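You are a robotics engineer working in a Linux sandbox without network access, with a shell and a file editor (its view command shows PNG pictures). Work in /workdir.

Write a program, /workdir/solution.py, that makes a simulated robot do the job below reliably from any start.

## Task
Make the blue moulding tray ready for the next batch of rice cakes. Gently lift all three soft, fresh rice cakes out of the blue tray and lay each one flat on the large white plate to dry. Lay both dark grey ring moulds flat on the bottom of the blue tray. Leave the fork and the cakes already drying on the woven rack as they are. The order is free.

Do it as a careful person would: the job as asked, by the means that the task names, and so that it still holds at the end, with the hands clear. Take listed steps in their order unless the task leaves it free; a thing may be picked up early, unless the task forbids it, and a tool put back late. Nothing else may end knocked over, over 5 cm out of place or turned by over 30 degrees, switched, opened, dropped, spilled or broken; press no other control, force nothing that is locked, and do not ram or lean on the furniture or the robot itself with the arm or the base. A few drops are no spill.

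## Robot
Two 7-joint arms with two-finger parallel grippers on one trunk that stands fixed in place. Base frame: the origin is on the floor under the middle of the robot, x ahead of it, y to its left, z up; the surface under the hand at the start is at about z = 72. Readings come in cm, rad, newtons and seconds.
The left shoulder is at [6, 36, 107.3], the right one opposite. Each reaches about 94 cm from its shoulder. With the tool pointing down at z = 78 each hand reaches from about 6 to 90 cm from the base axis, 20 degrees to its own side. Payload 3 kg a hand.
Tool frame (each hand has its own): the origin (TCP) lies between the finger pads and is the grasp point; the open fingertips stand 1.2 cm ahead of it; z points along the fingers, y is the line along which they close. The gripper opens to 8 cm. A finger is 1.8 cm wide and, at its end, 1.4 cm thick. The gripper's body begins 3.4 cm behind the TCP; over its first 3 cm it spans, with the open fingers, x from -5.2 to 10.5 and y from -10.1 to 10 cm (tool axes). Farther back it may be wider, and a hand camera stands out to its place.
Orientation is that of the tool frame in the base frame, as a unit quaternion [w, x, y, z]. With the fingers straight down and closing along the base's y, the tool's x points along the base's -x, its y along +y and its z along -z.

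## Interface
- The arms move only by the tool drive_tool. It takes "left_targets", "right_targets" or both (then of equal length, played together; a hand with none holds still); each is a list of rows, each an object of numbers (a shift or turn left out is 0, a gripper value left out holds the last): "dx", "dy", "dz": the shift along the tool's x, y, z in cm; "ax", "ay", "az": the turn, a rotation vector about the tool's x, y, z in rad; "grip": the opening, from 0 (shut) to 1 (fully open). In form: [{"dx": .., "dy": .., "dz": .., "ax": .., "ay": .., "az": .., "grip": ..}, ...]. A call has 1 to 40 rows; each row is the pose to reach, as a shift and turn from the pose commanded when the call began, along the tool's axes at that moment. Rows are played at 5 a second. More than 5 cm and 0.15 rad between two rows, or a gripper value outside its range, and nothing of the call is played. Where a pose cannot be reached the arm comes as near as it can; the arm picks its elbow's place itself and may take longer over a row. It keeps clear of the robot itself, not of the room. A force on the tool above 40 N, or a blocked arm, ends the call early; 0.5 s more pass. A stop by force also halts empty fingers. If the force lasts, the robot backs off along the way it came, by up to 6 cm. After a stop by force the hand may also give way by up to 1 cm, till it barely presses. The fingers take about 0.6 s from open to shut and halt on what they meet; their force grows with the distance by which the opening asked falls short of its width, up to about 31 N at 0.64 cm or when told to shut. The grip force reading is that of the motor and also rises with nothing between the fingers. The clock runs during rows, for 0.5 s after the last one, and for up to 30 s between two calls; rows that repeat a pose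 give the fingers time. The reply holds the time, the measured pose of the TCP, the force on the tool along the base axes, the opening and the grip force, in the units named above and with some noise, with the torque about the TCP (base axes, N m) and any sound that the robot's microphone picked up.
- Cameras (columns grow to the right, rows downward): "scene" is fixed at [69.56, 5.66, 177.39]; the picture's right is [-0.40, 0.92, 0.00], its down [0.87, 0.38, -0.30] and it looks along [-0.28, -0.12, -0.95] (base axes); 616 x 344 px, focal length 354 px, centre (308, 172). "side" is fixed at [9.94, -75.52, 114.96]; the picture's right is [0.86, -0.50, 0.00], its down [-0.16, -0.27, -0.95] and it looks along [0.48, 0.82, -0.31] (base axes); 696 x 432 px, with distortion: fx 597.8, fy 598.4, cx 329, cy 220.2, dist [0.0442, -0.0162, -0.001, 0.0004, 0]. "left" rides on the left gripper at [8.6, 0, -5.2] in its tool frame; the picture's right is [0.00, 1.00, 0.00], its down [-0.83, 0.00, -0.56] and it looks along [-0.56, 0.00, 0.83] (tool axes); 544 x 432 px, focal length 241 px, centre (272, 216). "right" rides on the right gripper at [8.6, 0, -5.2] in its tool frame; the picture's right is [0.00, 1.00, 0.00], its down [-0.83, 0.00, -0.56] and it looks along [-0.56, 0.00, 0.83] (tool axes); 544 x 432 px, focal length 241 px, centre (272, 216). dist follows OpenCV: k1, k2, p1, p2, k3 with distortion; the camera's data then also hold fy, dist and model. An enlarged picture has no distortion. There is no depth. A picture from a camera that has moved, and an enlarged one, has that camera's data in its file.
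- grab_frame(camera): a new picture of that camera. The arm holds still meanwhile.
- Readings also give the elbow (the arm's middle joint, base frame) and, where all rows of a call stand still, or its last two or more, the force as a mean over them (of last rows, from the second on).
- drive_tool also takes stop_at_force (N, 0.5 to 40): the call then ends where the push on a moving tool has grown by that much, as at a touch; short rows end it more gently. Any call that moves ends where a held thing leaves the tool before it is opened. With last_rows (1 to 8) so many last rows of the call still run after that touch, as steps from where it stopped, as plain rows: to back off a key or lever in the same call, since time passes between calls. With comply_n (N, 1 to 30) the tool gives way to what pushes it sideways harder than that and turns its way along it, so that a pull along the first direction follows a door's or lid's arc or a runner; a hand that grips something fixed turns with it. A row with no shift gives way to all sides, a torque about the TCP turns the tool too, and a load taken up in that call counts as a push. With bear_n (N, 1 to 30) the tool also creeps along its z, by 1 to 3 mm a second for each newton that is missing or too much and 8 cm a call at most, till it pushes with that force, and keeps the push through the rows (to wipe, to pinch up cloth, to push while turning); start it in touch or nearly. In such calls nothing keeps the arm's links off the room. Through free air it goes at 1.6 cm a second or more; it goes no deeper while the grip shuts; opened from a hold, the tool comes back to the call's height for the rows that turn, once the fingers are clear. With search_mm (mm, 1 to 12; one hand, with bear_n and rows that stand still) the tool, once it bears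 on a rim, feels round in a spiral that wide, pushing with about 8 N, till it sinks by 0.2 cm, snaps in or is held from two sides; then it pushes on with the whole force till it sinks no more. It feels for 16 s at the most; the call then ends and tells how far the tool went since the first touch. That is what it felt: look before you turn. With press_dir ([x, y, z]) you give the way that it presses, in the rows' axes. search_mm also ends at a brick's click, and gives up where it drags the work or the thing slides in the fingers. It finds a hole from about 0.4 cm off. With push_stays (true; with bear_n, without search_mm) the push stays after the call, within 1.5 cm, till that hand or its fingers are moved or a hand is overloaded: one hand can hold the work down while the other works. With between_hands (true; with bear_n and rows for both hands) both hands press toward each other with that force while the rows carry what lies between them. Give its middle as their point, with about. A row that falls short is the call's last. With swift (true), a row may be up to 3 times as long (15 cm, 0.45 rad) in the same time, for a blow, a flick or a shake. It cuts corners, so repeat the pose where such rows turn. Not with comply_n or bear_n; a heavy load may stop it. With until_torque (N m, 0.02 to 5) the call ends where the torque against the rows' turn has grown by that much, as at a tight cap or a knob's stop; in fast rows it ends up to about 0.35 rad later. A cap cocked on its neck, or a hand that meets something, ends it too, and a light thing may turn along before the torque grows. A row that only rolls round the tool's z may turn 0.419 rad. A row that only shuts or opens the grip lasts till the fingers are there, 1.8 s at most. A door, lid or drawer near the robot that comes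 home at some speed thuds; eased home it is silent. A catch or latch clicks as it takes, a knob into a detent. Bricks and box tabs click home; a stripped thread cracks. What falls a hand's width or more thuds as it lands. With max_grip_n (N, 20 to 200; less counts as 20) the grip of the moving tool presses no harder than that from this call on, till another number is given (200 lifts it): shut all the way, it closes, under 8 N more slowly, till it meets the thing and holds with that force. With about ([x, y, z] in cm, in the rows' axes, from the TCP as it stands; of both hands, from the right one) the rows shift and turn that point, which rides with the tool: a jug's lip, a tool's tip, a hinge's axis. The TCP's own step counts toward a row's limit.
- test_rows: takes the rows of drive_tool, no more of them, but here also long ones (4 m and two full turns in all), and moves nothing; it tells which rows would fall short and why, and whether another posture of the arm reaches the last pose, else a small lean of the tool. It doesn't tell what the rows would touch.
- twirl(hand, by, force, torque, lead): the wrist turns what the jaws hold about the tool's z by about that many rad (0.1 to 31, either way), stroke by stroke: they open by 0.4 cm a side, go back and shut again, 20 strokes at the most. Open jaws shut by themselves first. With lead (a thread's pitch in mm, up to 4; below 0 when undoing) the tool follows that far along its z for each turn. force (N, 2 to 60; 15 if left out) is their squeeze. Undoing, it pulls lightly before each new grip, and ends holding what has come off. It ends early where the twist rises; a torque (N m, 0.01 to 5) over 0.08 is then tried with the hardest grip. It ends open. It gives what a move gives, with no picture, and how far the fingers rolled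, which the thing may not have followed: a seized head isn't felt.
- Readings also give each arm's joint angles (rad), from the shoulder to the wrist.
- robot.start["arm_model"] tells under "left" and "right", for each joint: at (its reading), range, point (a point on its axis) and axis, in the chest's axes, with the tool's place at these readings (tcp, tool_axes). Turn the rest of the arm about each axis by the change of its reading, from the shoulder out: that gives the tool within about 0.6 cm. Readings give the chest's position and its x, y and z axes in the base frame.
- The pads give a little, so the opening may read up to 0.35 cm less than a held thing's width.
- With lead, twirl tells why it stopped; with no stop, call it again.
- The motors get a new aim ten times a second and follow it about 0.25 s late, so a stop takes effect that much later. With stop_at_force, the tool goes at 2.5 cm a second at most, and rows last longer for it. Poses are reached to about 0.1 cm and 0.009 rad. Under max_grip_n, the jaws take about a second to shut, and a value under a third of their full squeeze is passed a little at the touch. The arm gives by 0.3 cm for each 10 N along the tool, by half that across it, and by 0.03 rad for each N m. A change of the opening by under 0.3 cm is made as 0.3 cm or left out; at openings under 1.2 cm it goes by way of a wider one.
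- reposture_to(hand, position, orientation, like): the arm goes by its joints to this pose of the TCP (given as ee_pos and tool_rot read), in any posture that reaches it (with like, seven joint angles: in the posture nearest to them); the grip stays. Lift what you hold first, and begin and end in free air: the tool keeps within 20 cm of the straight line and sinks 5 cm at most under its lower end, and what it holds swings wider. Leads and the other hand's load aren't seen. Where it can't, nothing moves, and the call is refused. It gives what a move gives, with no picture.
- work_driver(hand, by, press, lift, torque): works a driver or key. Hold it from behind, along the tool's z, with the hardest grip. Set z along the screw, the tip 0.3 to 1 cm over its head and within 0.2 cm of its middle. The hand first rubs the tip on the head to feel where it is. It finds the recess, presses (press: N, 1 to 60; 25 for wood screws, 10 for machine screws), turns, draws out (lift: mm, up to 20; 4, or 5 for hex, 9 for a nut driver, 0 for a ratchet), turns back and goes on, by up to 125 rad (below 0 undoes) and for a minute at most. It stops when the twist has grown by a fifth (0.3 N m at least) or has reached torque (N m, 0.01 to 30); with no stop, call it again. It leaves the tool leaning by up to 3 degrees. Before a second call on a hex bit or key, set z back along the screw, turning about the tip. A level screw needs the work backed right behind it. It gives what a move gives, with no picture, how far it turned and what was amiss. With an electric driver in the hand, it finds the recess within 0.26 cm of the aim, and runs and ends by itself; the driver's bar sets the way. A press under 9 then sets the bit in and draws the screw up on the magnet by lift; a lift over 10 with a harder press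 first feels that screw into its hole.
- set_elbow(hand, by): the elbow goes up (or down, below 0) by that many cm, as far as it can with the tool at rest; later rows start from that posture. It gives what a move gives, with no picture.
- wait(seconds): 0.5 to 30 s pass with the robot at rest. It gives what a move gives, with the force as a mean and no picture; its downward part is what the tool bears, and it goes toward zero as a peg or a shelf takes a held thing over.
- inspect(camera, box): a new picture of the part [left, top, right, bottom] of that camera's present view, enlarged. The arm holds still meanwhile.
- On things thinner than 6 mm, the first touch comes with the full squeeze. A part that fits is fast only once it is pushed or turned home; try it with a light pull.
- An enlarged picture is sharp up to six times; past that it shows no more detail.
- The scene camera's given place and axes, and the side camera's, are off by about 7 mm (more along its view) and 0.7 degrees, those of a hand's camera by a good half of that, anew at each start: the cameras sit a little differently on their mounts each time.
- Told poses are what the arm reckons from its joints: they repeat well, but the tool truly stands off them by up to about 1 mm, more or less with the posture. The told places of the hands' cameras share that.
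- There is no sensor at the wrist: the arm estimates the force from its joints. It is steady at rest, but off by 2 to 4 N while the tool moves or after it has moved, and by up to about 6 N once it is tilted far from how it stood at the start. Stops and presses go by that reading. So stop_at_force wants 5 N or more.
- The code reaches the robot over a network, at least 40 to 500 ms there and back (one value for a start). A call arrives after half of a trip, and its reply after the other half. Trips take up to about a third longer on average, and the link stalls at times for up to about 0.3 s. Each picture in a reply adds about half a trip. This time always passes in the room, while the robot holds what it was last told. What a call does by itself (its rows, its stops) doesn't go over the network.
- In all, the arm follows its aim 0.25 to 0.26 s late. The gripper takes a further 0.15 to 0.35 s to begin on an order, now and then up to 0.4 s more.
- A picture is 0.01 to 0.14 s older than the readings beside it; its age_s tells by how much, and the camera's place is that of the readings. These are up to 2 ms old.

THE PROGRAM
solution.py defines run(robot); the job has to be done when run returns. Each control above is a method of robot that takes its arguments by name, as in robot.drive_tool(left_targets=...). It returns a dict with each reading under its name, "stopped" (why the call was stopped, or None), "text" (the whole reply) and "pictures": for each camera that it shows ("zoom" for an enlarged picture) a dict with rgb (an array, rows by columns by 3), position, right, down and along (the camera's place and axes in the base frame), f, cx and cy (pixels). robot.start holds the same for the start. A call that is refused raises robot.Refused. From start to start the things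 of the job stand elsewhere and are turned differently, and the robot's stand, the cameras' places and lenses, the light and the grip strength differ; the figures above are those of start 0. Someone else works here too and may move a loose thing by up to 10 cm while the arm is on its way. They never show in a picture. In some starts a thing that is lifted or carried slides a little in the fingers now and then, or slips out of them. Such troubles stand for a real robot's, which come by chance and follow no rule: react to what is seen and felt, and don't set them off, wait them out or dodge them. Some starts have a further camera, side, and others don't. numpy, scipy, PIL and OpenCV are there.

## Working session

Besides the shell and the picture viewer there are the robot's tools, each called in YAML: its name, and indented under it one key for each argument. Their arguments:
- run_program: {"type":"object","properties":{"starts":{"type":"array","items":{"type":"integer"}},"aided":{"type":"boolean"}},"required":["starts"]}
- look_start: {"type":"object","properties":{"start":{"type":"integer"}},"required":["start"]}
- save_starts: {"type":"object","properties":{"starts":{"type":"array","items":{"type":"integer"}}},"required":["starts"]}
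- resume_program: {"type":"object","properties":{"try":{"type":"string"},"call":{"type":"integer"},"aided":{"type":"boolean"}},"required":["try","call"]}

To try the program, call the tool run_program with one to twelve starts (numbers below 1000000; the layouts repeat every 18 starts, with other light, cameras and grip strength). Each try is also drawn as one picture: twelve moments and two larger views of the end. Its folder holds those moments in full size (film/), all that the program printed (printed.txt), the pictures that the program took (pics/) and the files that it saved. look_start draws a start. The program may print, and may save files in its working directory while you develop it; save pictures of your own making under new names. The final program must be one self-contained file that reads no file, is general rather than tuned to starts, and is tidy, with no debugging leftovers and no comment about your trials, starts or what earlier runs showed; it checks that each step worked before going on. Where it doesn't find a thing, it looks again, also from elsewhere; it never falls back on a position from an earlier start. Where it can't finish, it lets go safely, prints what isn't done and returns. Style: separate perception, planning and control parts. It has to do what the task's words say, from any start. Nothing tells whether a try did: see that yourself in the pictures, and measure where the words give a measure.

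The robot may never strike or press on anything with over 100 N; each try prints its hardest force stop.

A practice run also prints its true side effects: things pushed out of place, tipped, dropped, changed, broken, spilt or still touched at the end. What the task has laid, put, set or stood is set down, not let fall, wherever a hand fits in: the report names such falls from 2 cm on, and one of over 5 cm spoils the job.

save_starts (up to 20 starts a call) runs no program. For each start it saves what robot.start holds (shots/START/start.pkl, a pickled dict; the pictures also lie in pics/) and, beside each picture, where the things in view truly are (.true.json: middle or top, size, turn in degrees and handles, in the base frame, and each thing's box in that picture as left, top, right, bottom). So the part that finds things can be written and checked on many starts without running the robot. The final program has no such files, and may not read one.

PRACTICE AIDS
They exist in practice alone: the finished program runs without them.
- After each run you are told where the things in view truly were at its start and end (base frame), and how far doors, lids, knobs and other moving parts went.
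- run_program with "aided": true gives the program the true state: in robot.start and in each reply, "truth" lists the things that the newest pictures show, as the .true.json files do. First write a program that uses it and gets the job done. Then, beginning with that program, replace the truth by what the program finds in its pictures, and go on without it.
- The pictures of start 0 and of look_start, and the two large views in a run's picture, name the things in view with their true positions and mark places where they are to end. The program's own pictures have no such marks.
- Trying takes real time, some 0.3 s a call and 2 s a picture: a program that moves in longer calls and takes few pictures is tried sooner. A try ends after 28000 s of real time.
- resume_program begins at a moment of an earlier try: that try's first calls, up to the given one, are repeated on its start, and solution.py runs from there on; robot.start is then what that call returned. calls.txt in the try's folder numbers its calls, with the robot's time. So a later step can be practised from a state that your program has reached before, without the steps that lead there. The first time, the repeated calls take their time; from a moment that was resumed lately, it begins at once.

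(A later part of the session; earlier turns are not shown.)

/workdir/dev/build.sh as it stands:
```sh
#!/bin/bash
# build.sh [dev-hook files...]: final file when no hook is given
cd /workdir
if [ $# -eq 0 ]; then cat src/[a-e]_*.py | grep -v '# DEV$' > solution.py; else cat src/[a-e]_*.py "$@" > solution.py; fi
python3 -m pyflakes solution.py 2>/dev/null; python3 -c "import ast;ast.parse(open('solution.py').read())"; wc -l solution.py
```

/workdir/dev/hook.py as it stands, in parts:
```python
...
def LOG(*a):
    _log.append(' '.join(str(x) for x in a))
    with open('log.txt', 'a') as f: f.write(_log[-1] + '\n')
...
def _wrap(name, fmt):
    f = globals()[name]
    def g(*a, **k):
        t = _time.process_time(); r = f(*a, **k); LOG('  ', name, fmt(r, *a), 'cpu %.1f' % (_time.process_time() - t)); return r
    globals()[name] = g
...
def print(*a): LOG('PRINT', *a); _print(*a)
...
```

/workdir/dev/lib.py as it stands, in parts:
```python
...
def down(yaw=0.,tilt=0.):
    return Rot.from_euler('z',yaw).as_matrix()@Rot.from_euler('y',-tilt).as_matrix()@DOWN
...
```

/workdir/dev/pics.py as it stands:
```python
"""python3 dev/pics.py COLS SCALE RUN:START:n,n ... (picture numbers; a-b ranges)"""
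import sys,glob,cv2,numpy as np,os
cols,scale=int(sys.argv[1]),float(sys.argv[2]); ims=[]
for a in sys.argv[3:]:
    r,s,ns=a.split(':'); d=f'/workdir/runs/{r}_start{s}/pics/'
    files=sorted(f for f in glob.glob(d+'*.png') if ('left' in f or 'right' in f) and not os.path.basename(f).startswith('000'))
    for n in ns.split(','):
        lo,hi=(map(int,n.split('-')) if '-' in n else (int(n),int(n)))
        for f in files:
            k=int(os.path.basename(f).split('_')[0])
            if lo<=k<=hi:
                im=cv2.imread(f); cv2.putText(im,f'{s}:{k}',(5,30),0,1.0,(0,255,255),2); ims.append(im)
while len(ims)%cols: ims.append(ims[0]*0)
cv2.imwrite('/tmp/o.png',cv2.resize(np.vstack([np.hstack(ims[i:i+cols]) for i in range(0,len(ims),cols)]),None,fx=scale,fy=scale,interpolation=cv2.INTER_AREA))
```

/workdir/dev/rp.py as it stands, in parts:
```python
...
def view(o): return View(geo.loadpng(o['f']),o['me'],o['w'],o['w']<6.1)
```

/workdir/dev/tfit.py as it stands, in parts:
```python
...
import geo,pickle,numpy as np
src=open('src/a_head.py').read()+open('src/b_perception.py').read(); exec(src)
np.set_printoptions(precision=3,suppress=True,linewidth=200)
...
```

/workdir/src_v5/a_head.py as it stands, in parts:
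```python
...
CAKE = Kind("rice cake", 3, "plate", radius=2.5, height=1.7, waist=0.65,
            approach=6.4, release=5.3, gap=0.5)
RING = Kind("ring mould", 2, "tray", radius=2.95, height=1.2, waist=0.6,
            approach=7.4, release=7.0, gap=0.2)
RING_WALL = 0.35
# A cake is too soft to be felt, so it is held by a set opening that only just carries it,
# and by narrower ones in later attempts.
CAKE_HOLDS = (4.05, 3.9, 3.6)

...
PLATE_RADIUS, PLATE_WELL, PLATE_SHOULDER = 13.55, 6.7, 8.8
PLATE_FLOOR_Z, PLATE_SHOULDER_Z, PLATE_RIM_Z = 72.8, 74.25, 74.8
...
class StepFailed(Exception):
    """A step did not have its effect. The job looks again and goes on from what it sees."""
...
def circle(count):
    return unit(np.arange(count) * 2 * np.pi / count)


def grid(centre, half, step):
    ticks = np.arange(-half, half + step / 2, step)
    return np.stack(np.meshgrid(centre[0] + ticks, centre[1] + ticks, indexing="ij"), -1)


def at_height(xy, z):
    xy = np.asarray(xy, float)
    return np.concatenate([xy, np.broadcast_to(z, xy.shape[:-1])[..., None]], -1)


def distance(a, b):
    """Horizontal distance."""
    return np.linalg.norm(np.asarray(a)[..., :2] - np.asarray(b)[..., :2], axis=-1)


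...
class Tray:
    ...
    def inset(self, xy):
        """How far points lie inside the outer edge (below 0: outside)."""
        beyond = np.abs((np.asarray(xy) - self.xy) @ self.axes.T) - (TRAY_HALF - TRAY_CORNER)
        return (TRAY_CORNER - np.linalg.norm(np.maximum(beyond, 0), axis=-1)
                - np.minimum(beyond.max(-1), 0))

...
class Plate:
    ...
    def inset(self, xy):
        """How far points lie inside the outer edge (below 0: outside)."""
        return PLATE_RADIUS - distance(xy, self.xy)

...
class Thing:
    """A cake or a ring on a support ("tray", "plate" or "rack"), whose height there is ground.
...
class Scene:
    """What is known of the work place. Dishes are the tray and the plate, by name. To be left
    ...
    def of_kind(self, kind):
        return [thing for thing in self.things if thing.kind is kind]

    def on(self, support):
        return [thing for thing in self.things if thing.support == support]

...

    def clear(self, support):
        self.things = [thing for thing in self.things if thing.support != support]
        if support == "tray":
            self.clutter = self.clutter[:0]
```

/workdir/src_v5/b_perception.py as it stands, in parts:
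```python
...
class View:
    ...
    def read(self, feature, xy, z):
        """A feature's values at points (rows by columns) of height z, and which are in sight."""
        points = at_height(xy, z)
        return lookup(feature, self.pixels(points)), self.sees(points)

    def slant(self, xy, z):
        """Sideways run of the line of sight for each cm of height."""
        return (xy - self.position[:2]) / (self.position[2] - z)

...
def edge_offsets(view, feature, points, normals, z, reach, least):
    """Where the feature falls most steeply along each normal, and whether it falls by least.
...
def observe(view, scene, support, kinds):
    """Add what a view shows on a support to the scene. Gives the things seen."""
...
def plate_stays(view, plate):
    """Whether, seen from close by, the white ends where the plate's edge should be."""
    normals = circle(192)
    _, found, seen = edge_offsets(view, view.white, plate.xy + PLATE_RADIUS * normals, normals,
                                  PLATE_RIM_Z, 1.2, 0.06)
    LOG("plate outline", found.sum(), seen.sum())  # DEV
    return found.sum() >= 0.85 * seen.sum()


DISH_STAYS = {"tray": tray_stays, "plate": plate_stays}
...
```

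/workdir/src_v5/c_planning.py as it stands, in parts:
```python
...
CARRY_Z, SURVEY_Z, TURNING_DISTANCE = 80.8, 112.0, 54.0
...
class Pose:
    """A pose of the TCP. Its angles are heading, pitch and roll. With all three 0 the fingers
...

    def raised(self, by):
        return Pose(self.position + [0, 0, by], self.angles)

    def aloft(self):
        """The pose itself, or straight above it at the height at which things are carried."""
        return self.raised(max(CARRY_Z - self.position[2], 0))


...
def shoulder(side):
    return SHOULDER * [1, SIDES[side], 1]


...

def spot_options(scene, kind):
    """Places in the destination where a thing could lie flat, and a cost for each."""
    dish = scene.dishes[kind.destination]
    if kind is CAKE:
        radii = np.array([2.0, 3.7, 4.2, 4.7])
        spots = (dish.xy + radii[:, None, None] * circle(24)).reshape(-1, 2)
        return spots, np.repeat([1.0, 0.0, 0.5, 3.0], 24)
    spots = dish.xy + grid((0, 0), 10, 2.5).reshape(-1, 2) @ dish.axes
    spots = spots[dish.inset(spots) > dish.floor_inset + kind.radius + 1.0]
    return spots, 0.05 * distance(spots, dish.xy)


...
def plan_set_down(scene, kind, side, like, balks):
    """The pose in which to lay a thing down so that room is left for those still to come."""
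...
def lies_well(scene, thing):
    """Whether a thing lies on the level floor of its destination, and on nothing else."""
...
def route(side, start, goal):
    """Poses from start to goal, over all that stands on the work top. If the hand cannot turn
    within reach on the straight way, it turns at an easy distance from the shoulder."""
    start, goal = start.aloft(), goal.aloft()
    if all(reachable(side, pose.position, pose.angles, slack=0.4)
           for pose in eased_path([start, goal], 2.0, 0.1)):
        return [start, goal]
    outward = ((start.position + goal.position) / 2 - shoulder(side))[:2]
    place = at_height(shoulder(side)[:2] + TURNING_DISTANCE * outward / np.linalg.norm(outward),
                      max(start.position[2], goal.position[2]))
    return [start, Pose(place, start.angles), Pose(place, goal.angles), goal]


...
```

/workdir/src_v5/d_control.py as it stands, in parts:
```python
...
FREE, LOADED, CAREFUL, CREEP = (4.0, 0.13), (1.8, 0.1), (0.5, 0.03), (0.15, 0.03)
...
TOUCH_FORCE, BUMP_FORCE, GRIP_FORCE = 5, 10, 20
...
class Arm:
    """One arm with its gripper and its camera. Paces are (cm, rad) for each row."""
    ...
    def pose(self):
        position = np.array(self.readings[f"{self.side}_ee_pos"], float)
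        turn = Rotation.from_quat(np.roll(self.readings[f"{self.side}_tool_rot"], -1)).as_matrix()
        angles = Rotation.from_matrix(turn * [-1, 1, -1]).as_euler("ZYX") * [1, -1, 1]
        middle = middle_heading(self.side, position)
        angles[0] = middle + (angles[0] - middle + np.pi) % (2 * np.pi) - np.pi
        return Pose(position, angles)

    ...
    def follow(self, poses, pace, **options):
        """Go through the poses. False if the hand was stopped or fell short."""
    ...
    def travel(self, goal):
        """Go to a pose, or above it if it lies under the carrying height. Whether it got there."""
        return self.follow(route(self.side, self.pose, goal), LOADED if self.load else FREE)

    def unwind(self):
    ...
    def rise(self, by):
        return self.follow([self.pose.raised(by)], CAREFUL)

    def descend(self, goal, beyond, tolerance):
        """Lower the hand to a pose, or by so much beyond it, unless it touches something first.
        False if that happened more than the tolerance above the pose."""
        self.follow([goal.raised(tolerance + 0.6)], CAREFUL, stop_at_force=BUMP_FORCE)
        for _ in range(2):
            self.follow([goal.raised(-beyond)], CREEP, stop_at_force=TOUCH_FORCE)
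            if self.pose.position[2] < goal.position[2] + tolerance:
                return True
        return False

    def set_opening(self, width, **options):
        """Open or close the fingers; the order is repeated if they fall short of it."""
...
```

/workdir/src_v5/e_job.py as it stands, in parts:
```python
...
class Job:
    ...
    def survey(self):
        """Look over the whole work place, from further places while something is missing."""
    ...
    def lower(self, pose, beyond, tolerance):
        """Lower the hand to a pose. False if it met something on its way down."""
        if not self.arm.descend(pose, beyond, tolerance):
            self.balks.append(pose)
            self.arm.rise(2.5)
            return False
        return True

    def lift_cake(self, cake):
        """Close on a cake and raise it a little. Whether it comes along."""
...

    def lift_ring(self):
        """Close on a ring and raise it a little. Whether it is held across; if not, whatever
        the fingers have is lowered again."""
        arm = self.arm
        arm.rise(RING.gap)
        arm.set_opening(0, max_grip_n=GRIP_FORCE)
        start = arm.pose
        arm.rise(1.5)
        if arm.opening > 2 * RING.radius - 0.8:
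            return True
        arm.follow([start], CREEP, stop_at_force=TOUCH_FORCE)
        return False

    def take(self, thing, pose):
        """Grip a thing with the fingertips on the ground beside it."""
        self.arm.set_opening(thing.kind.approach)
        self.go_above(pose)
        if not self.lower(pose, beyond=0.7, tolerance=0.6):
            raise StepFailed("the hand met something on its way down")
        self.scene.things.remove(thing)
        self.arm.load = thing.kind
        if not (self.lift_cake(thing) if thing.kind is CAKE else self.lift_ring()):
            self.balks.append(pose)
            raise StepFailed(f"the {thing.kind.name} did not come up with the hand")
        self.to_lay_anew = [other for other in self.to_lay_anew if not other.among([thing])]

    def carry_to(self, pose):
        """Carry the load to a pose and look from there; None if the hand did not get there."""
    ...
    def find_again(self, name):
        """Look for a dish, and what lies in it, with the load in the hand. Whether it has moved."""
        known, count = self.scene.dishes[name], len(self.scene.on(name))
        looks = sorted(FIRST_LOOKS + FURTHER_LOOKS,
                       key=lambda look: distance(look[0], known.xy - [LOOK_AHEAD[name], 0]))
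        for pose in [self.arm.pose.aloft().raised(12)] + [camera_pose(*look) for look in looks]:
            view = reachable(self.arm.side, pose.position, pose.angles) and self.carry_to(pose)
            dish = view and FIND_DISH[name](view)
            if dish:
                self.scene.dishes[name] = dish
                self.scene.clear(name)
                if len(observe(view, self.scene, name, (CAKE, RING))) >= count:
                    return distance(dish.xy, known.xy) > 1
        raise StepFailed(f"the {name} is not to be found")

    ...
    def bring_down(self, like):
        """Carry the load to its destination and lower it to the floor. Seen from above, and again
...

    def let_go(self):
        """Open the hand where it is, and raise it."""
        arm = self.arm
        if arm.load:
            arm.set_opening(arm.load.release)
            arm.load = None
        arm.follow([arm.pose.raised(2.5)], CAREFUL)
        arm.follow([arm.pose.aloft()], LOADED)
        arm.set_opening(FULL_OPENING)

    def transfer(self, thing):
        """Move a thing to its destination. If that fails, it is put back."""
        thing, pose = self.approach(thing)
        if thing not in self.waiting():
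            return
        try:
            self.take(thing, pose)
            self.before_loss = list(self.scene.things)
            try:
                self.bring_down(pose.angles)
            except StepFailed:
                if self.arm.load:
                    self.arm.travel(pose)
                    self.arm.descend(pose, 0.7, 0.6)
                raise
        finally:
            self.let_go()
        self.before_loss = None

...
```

```bash
cd /workdir && python3 - <<'EOF'
def sub(f,a,b):
    s=open(f).read(); assert s.count(a)==1,(f,a,s.count(a)); open(f,'w').write(s.replace(a,b))
A,B,C,D,J=['src/'+n for n in ('a_head.py','b_perception.py','c_planning.py','d_control.py','e_job.py')]
sub(A,'''    def clear(self, support):
        self.things = [thing for thing in self.things if thing.support != support]
        if support == "tray":
            self.clutter = self.clutter[:0]
''','''    def move_dish(self, name, dish):
        """Take in the new place of a dish. What lies in it has gone along."""
        shift = dish.xy - self.dishes[name].xy
        self.dishes[name] = dish
        for thing in self.on(name):
            thing.xy = thing.xy + shift
        if name == "tray":
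            self.clutter = self.clutter + at_height(shift, 0)
''')
sub(A,'''RING_WALL = 0.35
''','''RING_WALL = 0.35
# How much lower a ring may hang once it has tilted in the fingers.
RING_DROOP = 1.8
''')
sub(B,'''    """Whether, seen from close by, the white ends where the plate's edge should be."""
    normals = circle(192)
    _, found, seen = edge_offsets(view, view.white, plate.xy + PLATE_RADIUS * normals, normals,
                                  PLATE_RIM_Z, 1.2, 0.06)
''','''    """Whether, seen from close by, the white ends where the plate's edge should be. The plate
    may stand a little askew, so a slanting view is given more leeway."""
    normals = circle(192)
    points = plate.xy + PLATE_RADIUS * normals
    leeway = 1 + np.abs((view.slant(points, PLATE_RIM_Z) * normals).sum(1, keepdims=True))
    _, found, seen = edge_offsets(view, view.white, points, leeway * normals, PLATE_RIM_Z,
                                  0.6, 0.06)
''')
sub(C,'''    def raised(self, by):
        return Pose(self.position + [0, 0, by], self.angles)

    def aloft(self):
        """The pose itself, or straight above it at the height at which things are carried."""
        return self.raised(max(CARRY_Z - self.position[2], 0))
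''','''    def moved(self, by):
        return Pose(self.position + by, self.angles)

    def raised(self, by):
        return self.moved([0, 0, by])

    def aloft(self, load=None):
        """The pose itself, or straight above it at the height at which this load is carried."""
        return self.raised(max(CARRY_Z + RING_DROOP * (load is RING) - self.position[2], 0))
''')
sub(C,'''    """Poses from start to goal, over all that stands on the work top. If the hand cannot turn
    within reach on the straight way, it turns at an easy distance from the shoulder."""
    start, goal = start.aloft(), goal.aloft()
''','''    """Poses from start to goal. If the hand cannot turn within reach on the straight way, it
    turns at an easy distance from the shoulder."""
''')
sub(C,'''def spot_options(scene, kind):''','''def way_out(scene, thing):
    """The least sideways shift that frees a thing from under the rims of the dishes beside it."""
    shifts = grid((0, 0), 3, 0.2).reshape(-1, 2)
    covered = sum(np.maximum(dish.inset(thing.xy + shifts) + thing.kind.radius + 0.7, 0)
                  for name, dish in scene.dishes.items() if name != thing.support)
    return shifts[np.argmin(distance(shifts, (0, 0)) + 3 * covered)]


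def spot_options(scene, kind):''')
sub(D,'''        return self.follow(route(self.side, self.pose, goal), LOADED if self.load else FREE)
''','''        return self.follow(route(self.side, self.pose.aloft(self.load), goal.aloft(self.load)),
                           LOADED if self.load else FREE)
''')
sub(D,'''        False if that happened more than the tolerance above the pose."""
        self.follow([goal.raised(tolerance + 0.6)], CAREFUL, stop_at_force=BUMP_FORCE)
        for _ in range(2):
            self.follow([goal.raised(-beyond)], CREEP, stop_at_force=TOUCH_FORCE)
            if self.pose.position[2] < goal.position[2] + tolerance:
                return True
        return False
''','''        A touch more than the tolerance above the pose is tried once more. Gives the height left."""
        self.follow([goal.raised(tolerance + 0.6)], CAREFUL, stop_at_force=BUMP_FORCE)
        for _ in range(2):
            self.follow([goal.raised(-beyond)], CREEP, stop_at_force=TOUCH_FORCE)
            height = self.pose.position[2] - goal.position[2]
            if height < tolerance:
                break
        return height
''')
sub(J,'''        """Lower the hand to a pose. False if it met something on its way down."""
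        if not self.arm.descend(pose, beyond, tolerance):
''','''        """Lower the hand to a pose. False if it met something on its way down. A ring that has
        tilted in the fingers touches early, which will do: it tips flat as it is let go."""
        droop = RING_DROOP if self.arm.load is RING else 0
        if self.arm.descend(pose, beyond, tolerance) > tolerance + droop:
''')
sub(J,'''    def lift_ring(self):
        """Close on a ring and raise it a little. Whether it is held across; if not, whatever
        the fingers have is lowered again."""
        arm = self.arm
        arm.rise(RING.gap)
        arm.set_opening(0, max_grip_n=GRIP_FORCE)
        start = arm.pose
        arm.rise(1.5)
        if arm.opening > 2 * RING.radius - 0.8:
            return True
        arm.follow([start], CREEP, stop_at_force=TOUCH_FORCE)
        return False
''','''    def lift_ring(self, ring):
        """Close on a ring, draw it out from under any rim and raise it a little. Whether it is
        held across; if not, whatever the fingers have is lowered again."""
        arm = self.arm
        arm.rise(RING.gap)
        arm.set_opening(0, max_grip_n=GRIP_FORCE)
        free = arm.pose.moved(at_height(way_out(self.scene, ring), 0))
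        arm.follow([arm.pose.raised(0.3), free.raised(0.3), free.raised(1.5)], CAREFUL)
        if arm.opening > 2 * RING.radius - 0.8:
            return True
        arm.follow([free], CREEP, stop_at_force=TOUCH_FORCE)
        return False
''')
sub(J,'''self.lift_cake(thing) if thing.kind is CAKE else self.lift_ring()''','''self.lift_cake(thing) if thing.kind is CAKE else self.lift_ring(thing)''')
sub(J,'''        """Look for a dish, and what lies in it, with the load in the hand. Whether it has moved."""
        known, count = self.scene.dishes[name], len(self.scene.on(name))
''','''        """Look for a dish with the load in the hand. Whether it has moved."""
        known = self.scene.dishes[name]
''')
sub(J,'''                self.scene.dishes[name] = dish
                self.scene.clear(name)
                if len(observe(view, self.scene, name, (CAKE, RING))) >= count:
                    return distance(dish.xy, known.xy) > 1
''','''                self.scene.move_dish(name, dish)
                observe(view, self.scene, name, (CAKE, RING))
                return distance(dish.xy, known.xy) > 1
''')
sub(J,'''                if self.arm.load:
                    self.arm.travel(pose)
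                    self.arm.descend(pose, 0.7, 0.6)
                raise
''','''                self.put_back(pose)
                raise
''')
sub(J,'''    def let_go(self):''','''    def put_back(self, pose):
        """Lower the load where it was taken, once the hand is above that place."""
        if self.arm.load and any(self.arm.travel(pose) for _ in range(2)):
            self.arm.descend(pose, beyond=0.7, tolerance=0.6)

    def let_go(self):''')
EOF
cat >> dev/hook.py <<'EOF'
_wrap('way_out', lambda r, *a: r)
EOF
dev/build.sh dev/hook.py; awk 'length>100' src/*.py | grep -v '# DEV'; grep -n "aloft\|descend(" src/*.py
```

```text
1366 solution.py
src/c_planning.py:22:    def aloft(self, load=None):
src/d_control.py:68:        return self.follow(route(self.side, self.pose.aloft(self.load), goal.aloft(self.load)),
src/d_control.py:84:    def descend(self, goal, beyond, tolerance):
src/e_job.py:99:        if self.arm.descend(pose, beyond, tolerance) > tolerance + droop:
src/e_job.py:160:        for pose in [self.arm.pose.aloft().raised(12)] + [camera_pose(*look) for look in looks]:
src/e_job.py:208:            self.arm.descend(pose, beyond=0.7, tolerance=0.6)
src/e_job.py:217:        arm.follow([arm.pose.aloft()], LOADED)
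```

resume_program:
  try: "038_start137"
  call: 66

```text
start 137: the program ran to its end; ended at 304 s after 82 calls; force stops 0; side effects: none; picture: runs/042_start137/film.png
truly, at the start (base frame, cm): fresh rice cake middle [34.8, -2.6, 73.0]; dinner plate middle [74.2, -3.0, 73.5], turned -80.0 degrees; fresh rice cake middle [40.4, -5.6, 73.0]; fresh rice cake middle [41.5, 4.7, 73.0]; ring mould middle [63.8, 18.2, 72.6], turned -50.0 degrees; blue tray top [36.2, 2.5, 72.3], turned -99.0 degrees; ring mould middle [74.5, 19.6, 72.8], turned 39.0 degrees; drying rice cake middle [62.0, 28.6, 72.7], turned 154.0 degrees; drying rice cake middle [62.1, 34.2, 72.7], turned -110.0 degrees; drying rice cake middle [67.4, 28.7, 72.8], turned -113.0 degrees; drying rice cake middle [67.3, 33.9, 72.8], turned -97.0 degrees; drying rice cake middle [55.7, 28.1, 72.7], turned 67.0 degrees; drying rice cake middle [55.6, 34.0, 72.7], turned -154.0 degrees; drying rice cake middle [62.0, 39.6, 72.7], turned -11.0 degrees; drying rice cake middle [67.3, 39.2, 72.8], turned 6.0 degrees; drying rice cake middle [72.7, 28.7, 72.8], turned 64.0 degrees
truly, at the end (base frame, cm): fresh rice cake middle [75.8, 4.7, 73.6]; dinner plate middle [79.4, 4.4, 73.5], turned -82.0 degrees; fresh rice cake middle [81.2, 1.4, 73.5]; fresh rice cake middle [81.0, 7.7, 73.5]; ring mould middle [40.2, -3.4, 72.9], turned -51.0 degrees; blue tray top [36.2, 2.5, 72.3], turned -99.0 degrees; ring mould middle [41.6, 6.7, 72.9], turned 73.0 degrees; drying rice cake middle [62.4, 46.7, 72.7], turned -29.0 degrees; drying rice cake middle [56.4, 46.4, 72.7], turned 97.0 degrees; drying rice cake middle [62.0, 39.6, 72.7], turned -11.0 degrees; drying rice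 cake middle [55.3, 40.2, 72.7], turned -164.0 degrees; drying rice cake middle [67.8, 46.8, 72.7], turned -161.0 degrees; drying rice cake middle [57.3, 52.5, 72.7], turned -69.0 degrees; drying rice cake middle [62.9, 52.7, 72.7], turned -148.0 degrees; drying rice cake middle [67.3, 39.2, 72.8], turned 6.0 degrees; drying rice cake middle [50.0, 46.6, 72.8], turned 173.0 degrees
Done: the cakes lie on the plate and the rings in the tray.
```

```bash
cd /workdir && ls runs | tail -2 && grep -n "plate outline\|tray_stays\|PRINT\|way_out" runs/042_start137/log.txt | cut -c1-150; tail -42 runs/042_start137/log.txt | cut -c1-170; ls runs/042_start137/pics | grep png | tr '\n' ' '
```

```text
041_start137
042_start137
35:plate outline 49 49
43:plate outline 32 32
73:   way_out [0. 0.] cpu 0.0
78:tray_stays 0.0 0.0
84:tray_stays 0.0 0.0
109:   way_out [-0.6  1.4] cpu 0.0
114:tray_stays 0.0 0.0
120:tray_stays 0.0 0.0
133:PRINT Done: the cakes lie on the plate and the rings in the tray.
55 LOOK left []
56 t 249.7 l 9  [63.09, -3.05, 105.88] [ 0.  -0.1  0. ] F [-1.4, 0.0, -1.6] w 8.0 0.0 J [0.53 0.53 0.07 1.34 0.02 1.36 0.59]  
57 LOOK left []
   read_scene ({'tray': Tray(xy=array([36.2,  2.4]), yaw=np.float64(1.4090813735467822)), 'plate': Plate(xy=array([79.55,  4.43]))}, [('rice', 'plate', '[81.26  1.43]', 0
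   plan_grasp (Pose(position=array([74.66, 19.68, 73.22]), angles=array([-1.2, -0. ,  0. ])), np.float64(0.5439999999999996)) cpu 0.1
   plan_set_down Pose(position=array([41.94,  6.53, 73.75]), angles=array([ 0., -0.,  0.])) cpu 0.1
   plan_grasp (Pose(position=array([74.66, 19.68, 73.22]), angles=array([-1.2, -0. ,  0. ])), np.float64(0.5440000000000009)) cpu 0.1
58 t 254.8 l 14  [74.8, 19.54, 80.9] [-1.2 -0.   0. ] F [-0.8, -0.6, -0.1] w 8.0 0.0 J [ 0.1   0.83  0.16  1.52 -0.17  0.8  -0.87]  
59 LOOK left []
   observe rack [('ring', 'rack', '[74.53 19.28]', 0.98)] 521
   plan_grasp (Pose(position=array([74.53, 19.28, 73.22]), angles=array([-1.2, -0. ,  0. ])), np.float64(0.4000000000000006)) cpu 0.1
60 t 256.3 l 1  [74.8, 19.56, 80.88] [-1.2 -0.   0. ] F [-0.9, -0.3, 0.1] w 7.39 0.1 J [ 0.1   0.83  0.16  1.52 -0.17  0.8  -0.87]  
61 t 257.7 l 4  [74.53, 19.27, 80.8] [-1.2   0.01 -0.  ] F [-0.1, 0.4, 0.6] w 7.39 0.0 J [ 0.1   0.83  0.17  1.53 -0.17  0.79 -0.87]  
62 t 261.5 l 16 {'stop_at_force': 10} [74.54, 19.33, 74.39] [-1.2 -0.  -0. ] F [-0.3, 0.1, 0.5] w 7.39 0.2 J [ 0.12  0.96  0.14  1.48 -0.19  0.72 -0.86]  
63 t 264.4 l 16 {'stop_at_force': 5} [74.5, 19.31, 73.41] [-1.2  -0.    0.01] F [-0.1, 0.0, 0.2] w 7.39 0.0 J [ 0.12  0.98  0.14  1.47 -0.19  0.7  -0.86] stopped in row 1
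64 t 265.8 l 4  [74.54, 19.34, 73.62] [-1.2 -0.   0. ] F [0.5, -0.5, -1.0] w 7.39 0.1 J [ 0.12  0.98  0.14  1.48 -0.19  0.7  -0.86]  
65 t 267.4 l 1 {'max_grip_n': 20} [74.53, 19.31, 73.6] [-1.2  0.   0. ] F [-0.3, -0.5, -1.1] w 5.86 17.3 J [ 0.12  0.98  0.15  1.48 -0.18  0.7  -0.85]  
   way_out [-0.6  1.4] cpu 0.0
66 t 270.0 l 10  [73.94, 20.66, 75.08] [-1.2  0.   0. ] F [-1.9, -0.5, -1.9] w 5.86 17.9 J [ 0.09  0.92  0.15  1.54 -0.18  0.69 -0.87]  
   plan_set_down Pose(position=array([41.94,  6.53, 73.75]), angles=array([-0.6, -0. ,  0. ])) cpu 0.1
67 t 276.1 l 27  [41.9, 6.6, 82.68] [-0.6 -0.  -0. ] F [1.2, -0.4, -0.1] w 5.82 17.6 J [ 0.49  0.25  0.17  2.51 -0.11  0.39  0.16]  
68 LOOK left []
tray_stays 0.0 0.0
   observe tray [('ring', 'tray', '[40.24 -3.51]', 0.67)] 451
   plan_set_down Pose(position=array([41.94,  6.53, 73.75]), angles=array([-0.6, -0. ,  0. ])) cpu 0.1
69 t 277.9 l 4  [41.92, 6.5, 82.54] [-0.6 -0.   0. ] F [0.7, -0.2, -0.3] w 5.82 18.1 J [ 0.49  0.26  0.17  2.51 -0.12  0.39  0.17]  
70 t 281.9 l 17 {'stop_at_force': 10} [41.99, 6.54, 75.8] [-0.6  0.   0. ] F [-1.0, -0.2, 0.5] w 5.82 18.0 J [ 0.55  0.46  0.1   2.46 -0.2   0.23  0.24]  
71 LOOK left []
tray_stays 0.0 0.0
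72 t 283.5 l 4 {'stop_at_force': 10} [41.98, 6.57, 75.56] [-0.6   0.01 -0.  ] F [-0.4, -0.3, -0.1] w 5.82 18.0 J [ 0.55  0.46  0.1   2.47 -0.2   0.21  0.23]  
73 t 287.1 l 22 {'stop_at_force': 5} [41.86, 6.54, 73.87] [-0.6 -0.   0. ] F [-0.6, 0.1, 0.5] w 5.82 18.2 J [ 0.57  0.51  0.07  2.45 -0.21  0.19  0.25] stopped in row 15 
74 t 288.3 l 1  [41.86, 6.54, 73.87] [-0.6 -0.   0. ] F [-0.6, 0.1, 0.3] w 7.04 0.0 J [ 0.57  0.51  0.07  2.45 -0.21  0.19  0.25]  
75 t 290.7 l 9  [41.96, 6.55, 76.39] [-0.6 -0.   0. ] F [-2.1, -1.1, -0.5] w 7.04 0.1 J [ 0.55  0.44  0.1   2.47 -0.2   0.24  0.23]  
76 t 292.5 l 6  [41.93, 6.56, 80.84] [-0.6  0.   0. ] F [-0.6, 0.3, -1.1] w 7.04 0.1 J [ 0.51  0.3   0.15  2.5  -0.15  0.34  0.2 ]  
77 t 293.5 l 1  [41.92, 6.55, 80.8] [-0.6 -0.   0. ] F [-0.6, 0.2, -1.1] w 8.0 0.1 J [ 0.51  0.3   0.15  2.5  -0.15  0.34  0.2 ]  
78 t 296.3 l 11  [41.35, -4.98, 104.11] [ 0.   -0.35  0.  ] F [-0.2, -0.3, -2.1] w 8.0 0.1 J [0.55 0.16 0.24 1.92 0.21 1.33 0.71]  
79 LOOK left []
80 t 298.9 l 9  [63.08, -2.99, 106.05] [ 0.  -0.1  0. ] F [-0.3, 0.0, -0.7] w 8.0 0.1 J [ 0.48  0.53  0.14  1.34 -0.01  1.36  0.61]  
81 LOOK left []
   read_scene ({'tray': Tray(xy=array([36.22,  2.4 ]), yaw=np.float64(1.4093801957632035)), 'plate': Plate(xy=array([79.57,  4.45]))}, [('rice', 'plate', '[81.18  1.36]',
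82 t 304.1 l 16  [59.94, 44.98, 104.87] [0. 0. 0.] F [-0.1, -0.6, -0.1] w 8.0 0.0 J [ 0.01  0.02 -0.17  2.1   0.01  1.02 -0.17]  
PRINT Done: the cakes lie on the plate and the rings in the tray.
085_left.png 090_right.png 092_right.png 096_left.png 105_left.png 108_left.png 110_left.png 114_left.png 123_left.png 125_left.png 128_left.png 138_left.png 142_left.png 151_left.png 153_left.png 156_left.png 166_left.png 169_left.png 178_left.png 180_left.png 
```

```bash
cd /workdir && python3 dev/pics.py 3 0.8 042:137:138,142,156-180
```

```text
(no output)
```

View /tmp/o.png

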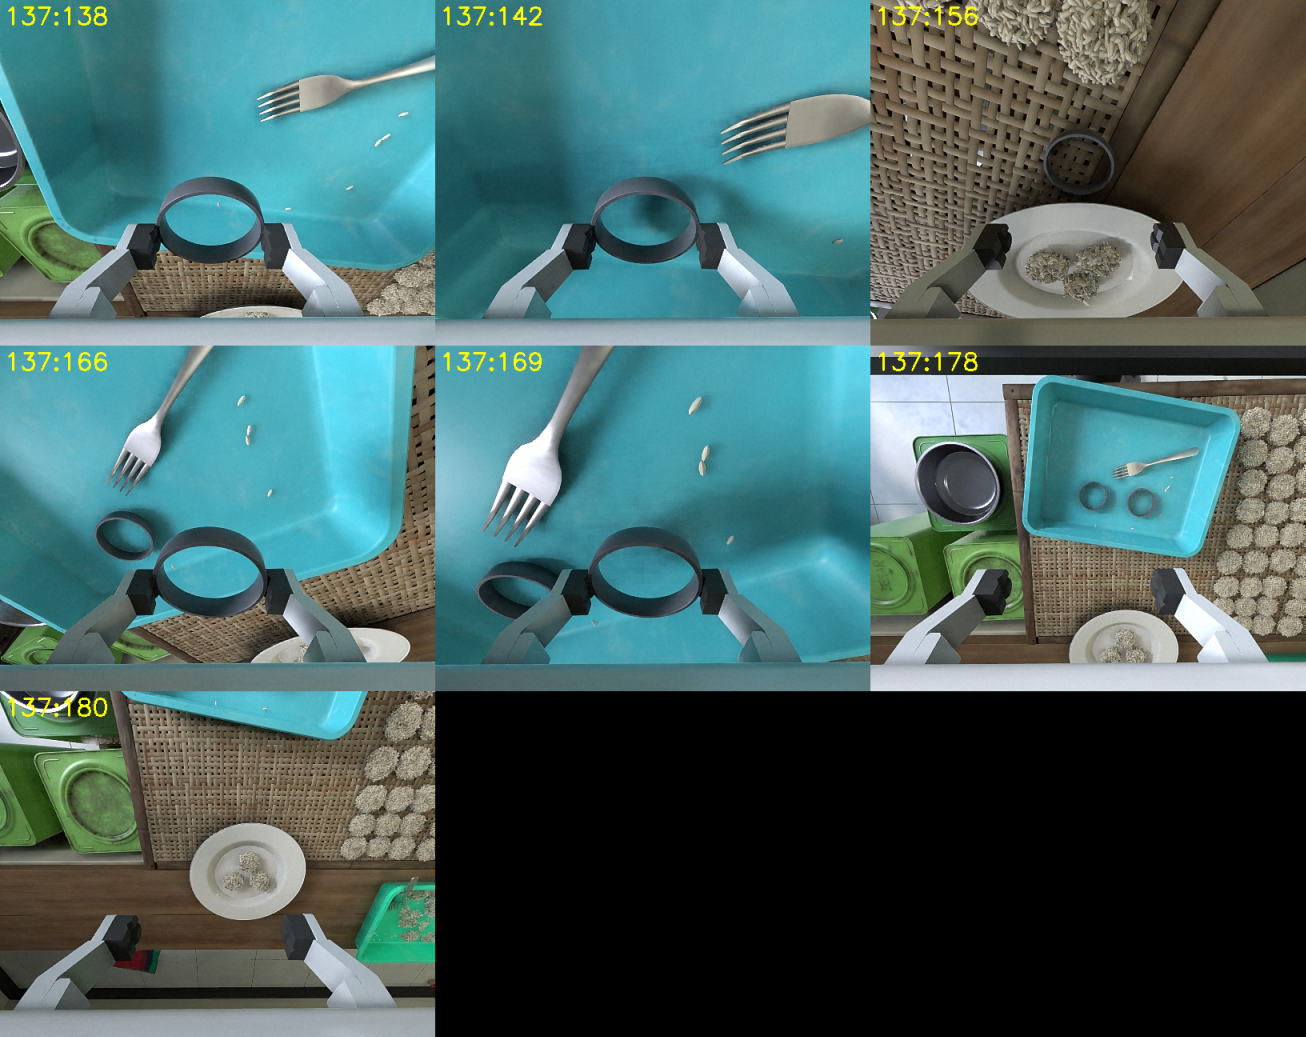

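```bash
cd /workdir && cat > dev/exp_tilt.py <<'EOF'

# ---- dev experiment: set down a ring that is already tilted in the left hand
def _run(robot):
    job = Job(robot); arm = job.arm
    arm.mount_errors = [(np.array([0.15, 0.41, -0.74]), 1.0)] * 4
    arm.load = RING
    job.scene = Scene({"tray": Tray(np.array([36.2, 2.4]), 1.409), "plate": Plate(np.array([79.55, 4.43]))},
                      [Thing(CAKE, "tray", np.array([41.0, -5.8]), 72.35), Thing(RING, "tray", np.array([33.1, -5.0]), 72.35)])
    try:
        job.bring_down(arm.pose.angles)
    finally:
        job.let_go()
    job.survey()
    print([(t.kind.name, t.support, t.xy, lies_well(job.scene, t)) for t in job.scene.of_kind(RING)])
EOF
dev/build.sh dev/hook.py dev/exp_tilt.py
```

```text
1380 solution.py
```

resume_program:
  try: "038_start137"
  call: 253

```text
start 137: the program ran to its end; ended at 512 s after 16 calls; force stops 0; side effects: none; picture: runs/043_start137/film.png
truly, at the start (base frame, cm): fresh rice cake middle [34.8, -2.6, 73.0]; dinner plate middle [74.2, -3.0, 73.5], turned -80.0 degrees; fresh rice cake middle [40.4, -5.6, 73.0]; fresh rice cake middle [41.5, 4.7, 73.0]; ring mould middle [63.8, 18.2, 72.6], turned -50.0 degrees; blue tray top [36.2, 2.5, 72.3], turned -99.0 degrees; ring mould middle [74.5, 19.6, 72.8], turned 39.0 degrees; drying rice cake middle [62.0, 28.6, 72.7], turned 154.0 degrees; drying rice cake middle [62.1, 34.2, 72.7], turned -110.0 degrees; drying rice cake middle [67.4, 28.7, 72.8], turned -113.0 degrees; drying rice cake middle [67.3, 33.9, 72.8], turned -97.0 degrees; drying rice cake middle [55.7, 28.1, 72.7], turned 67.0 degrees; drying rice cake middle [55.6, 34.0, 72.7], turned -154.0 degrees; drying rice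 cake middle [62.0, 39.6, 72.7], turned -11.0 degrees; drying rice cake middle [67.3, 39.2, 72.8], turned 6.0 degrees; drying rice cake middle [72.7, 28.7, 72.8], turned 64.0 degrees
truly, at the end (base frame, cm): fresh rice cake middle [75.7, 4.6, 73.6]; dinner plate middle [79.4, 4.4, 73.5], turned -82.0 degrees; fresh rice cake middle [40.5, -5.6, 72.9]; fresh rice cake middle [80.9, 7.7, 73.5]; ring mould middle [32.5, -4.8, 72.9], turned -50.0 degrees; blue tray top [36.2, 2.3, 72.3], turned -100.0 degrees; ring mould middle [41.5, 7.0, 72.9], turned 67.0 degrees; blue moulding tray middle [36.2, 2.3, 74.6], turned -100.0 degrees; stained tin lid middle [64.8, -29.8, 65.7], turned -88.0 degrees; lettered tin lid middle [63.0, -61.1, 65.7], turned -90.0 degrees
[('ring mould', 'tray', array([41.58,  6.96]), True), ('ring mould', 'tray', array([32.52, -4.82]), True)]
```

resume_program:
  try: "038_start137"
  call: 280

```text
start 137: the program ran to its end; ended at 559 s after 15 calls; force stops 0; side effects: none; picture: runs/044_start137/film.png
truly, at the start (base frame, cm): fresh rice cake middle [34.8, -2.6, 73.0]; dinner plate middle [74.2, -3.0, 73.5], turned -80.0 degrees; fresh rice cake middle [40.4, -5.6, 73.0]; fresh rice cake middle [41.5, 4.7, 73.0]; ring mould middle [63.8, 18.2, 72.6], turned -50.0 degrees; blue tray top [36.2, 2.5, 72.3], turned -99.0 degrees; ring mould middle [74.5, 19.6, 72.8], turned 39.0 degrees; drying rice cake middle [62.0, 28.6, 72.7], turned 154.0 degrees; drying rice cake middle [62.1, 34.2, 72.7], turned -110.0 degrees; drying rice cake middle [67.4, 28.7, 72.8], turned -113.0 degrees; drying rice cake middle [67.3, 33.9, 72.8], turned -97.0 degrees; drying rice cake middle [55.7, 28.1, 72.7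], turned 67.0 degrees; drying rice cake middle [55.6, 34.0, 72.7], turned -154.0 degrees; drying rice cake middle [62.0, 39.6, 72.7], turned -11.0 degrees; drying rice cake middle [67.3, 39.2, 72.8], turned 6.0 degrees; drying rice cake middle [72.7, 28.7, 72.8], turned 64.0 degrees
truly, at the end (base frame, cm): fresh rice cake middle [75.7, 4.6, 73.6]; dinner plate middle [79.4, 4.4, 73.5], turned -82.0 degrees; fresh rice cake middle [40.8, -5.7, 72.9]; fresh rice cake middle [80.9, 7.7, 73.5]; ring mould middle [32.8, -4.8, 72.9], turned -51.0 degrees; blue tray top [36.6, 2.2, 72.3], turned -100.0 degrees; ring mould middle [41.7, 6.4, 72.9], turned 121.0 degrees; blue moulding tray middle [36.6, 2.2, 74.6], turned -100.0 degrees; stained tin lid middle [64.8, -29.8, 65.7], turned -88.0 degrees; lettered tin lid middle [63.0, -61.1, 65.7], turned -90.0 degrees
[('ring mould', 'tray', array([41.68,  6.35]), True), ('ring mould', 'tray', array([32.83, -4.82]), True)]
```

```bash
cd /workdir && cp -r src src_v6 && cat > dev/fault3.py <<'EOF'

# ---- dev fault injection: the low plate check always raises an alarm; the first ring cannot be
# brought down and is lost on its way back
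_plate = DISH_STAYS["plate"]
DISH_STAYS["plate"] = lambda view, plate: view.position[2] > 83.5 and _plate(view, plate)
_once = []
_bring_down = Job.bring_down
def _failing(job, like):
    if job.arm.load is RING and not _once:
        _once.append(1)
        job.carry_to(plan_set_down(job.scene, RING, job.arm.side, like, []))
        _once.append(job.arm)
        raise StepFailed("injected")
    return _bring_down(job, like)
Job.bring_down = _failing
_travel = Arm.travel
def _cut_short(arm, goal):
    if len(_once) == 2:
        _once.append(1)
        _travel(arm, Pose((arm.pose.position + goal.aloft().position) / 2, arm.pose.angles))
        LOG('PRINT FAULT travel cut short at', arm.pose.position)
        return False
    return _travel(arm, goal)
Arm.travel = _cut_short
EOF
dev/build.sh dev/hook.py dev/fault3.py
```

```text
1390 solution.py
```

resume_program:
  try: "038_start137"
  call: 66

```text
start 137: the program ran to its end; ended at 356 s after 110 calls; force stops 0; side effects: none; picture: runs/045_start137/film.png
truly, at the start (base frame, cm): fresh rice cake middle [34.8, -2.6, 73.0]; dinner plate middle [74.2, -3.0, 73.5], turned -80.0 degrees; fresh rice cake middle [40.4, -5.6, 73.0]; fresh rice cake middle [41.5, 4.7, 73.0]; ring mould middle [63.8, 18.2, 72.6], turned -50.0 degrees; blue tray top [36.2, 2.5, 72.3], turned -99.0 degrees; ring mould middle [74.5, 19.6, 72.8], turned 39.0 degrees; drying rice cake middle [62.0, 28.6, 72.7], turned 154.0 degrees; drying rice cake middle [62.1, 34.2, 72.7], turned -110.0 degrees; drying rice cake middle [67.4, 28.7, 72.8], turned -113.0 degrees; drying rice cake middle [67.3, 33.9, 72.8], turned -97.0 degrees; drying rice cake middle [55.7, 28.1, 72.7], turned 67.0 degrees; drying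 rice cake middle [55.6, 34.0, 72.7], turned -154.0 degrees; drying rice cake middle [62.0, 39.6, 72.7], turned -11.0 degrees; drying rice cake middle [67.3, 39.2, 72.8], turned 6.0 degrees; drying rice cake middle [72.7, 28.7, 72.8], turned 64.0 degrees
truly, at the end (base frame, cm): fresh rice cake middle [75.8, 4.7, 73.6]; dinner plate middle [79.4, 4.4, 73.5], turned -82.0 degrees; fresh rice cake middle [81.0, 0.8, 73.5]; fresh rice cake middle [81.0, 7.7, 73.5]; ring mould middle [40.2, -3.4, 72.9], turned -51.0 degrees; blue tray top [36.2, 2.5, 72.3], turned -99.0 degrees; ring mould middle [41.7, 6.7, 72.9], turned 68.0 degrees; drying rice cake middle [62.4, 46.7, 72.7], turned -29.0 degrees; drying rice cake middle [56.4, 46.4, 72.7], turned 97.0 degrees; drying rice cake middle [62.0, 39.6, 72.7], turned -11.0 degrees; drying rice cake middle [55.3, 40.2, 72.7], turned -164.0 degrees; drying rice cake middle [67.8, 46.8, 72.7], turned -161.0 degrees; drying rice cake middle [57.3, 52.5, 72.7], turned -69.0 degrees; drying rice cake middle [62.9, 52.7, 72.7], turned -148.0 degrees; drying rice cake middle [67.3, 39.2, 72.8], turned 6.0 degrees; drying rice cake middle [50.0, 46.6, 72.8], turned 173.0 degrees
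Looking again: injected.
Done: the cakes lie on the plate and the rings in the tray.
```

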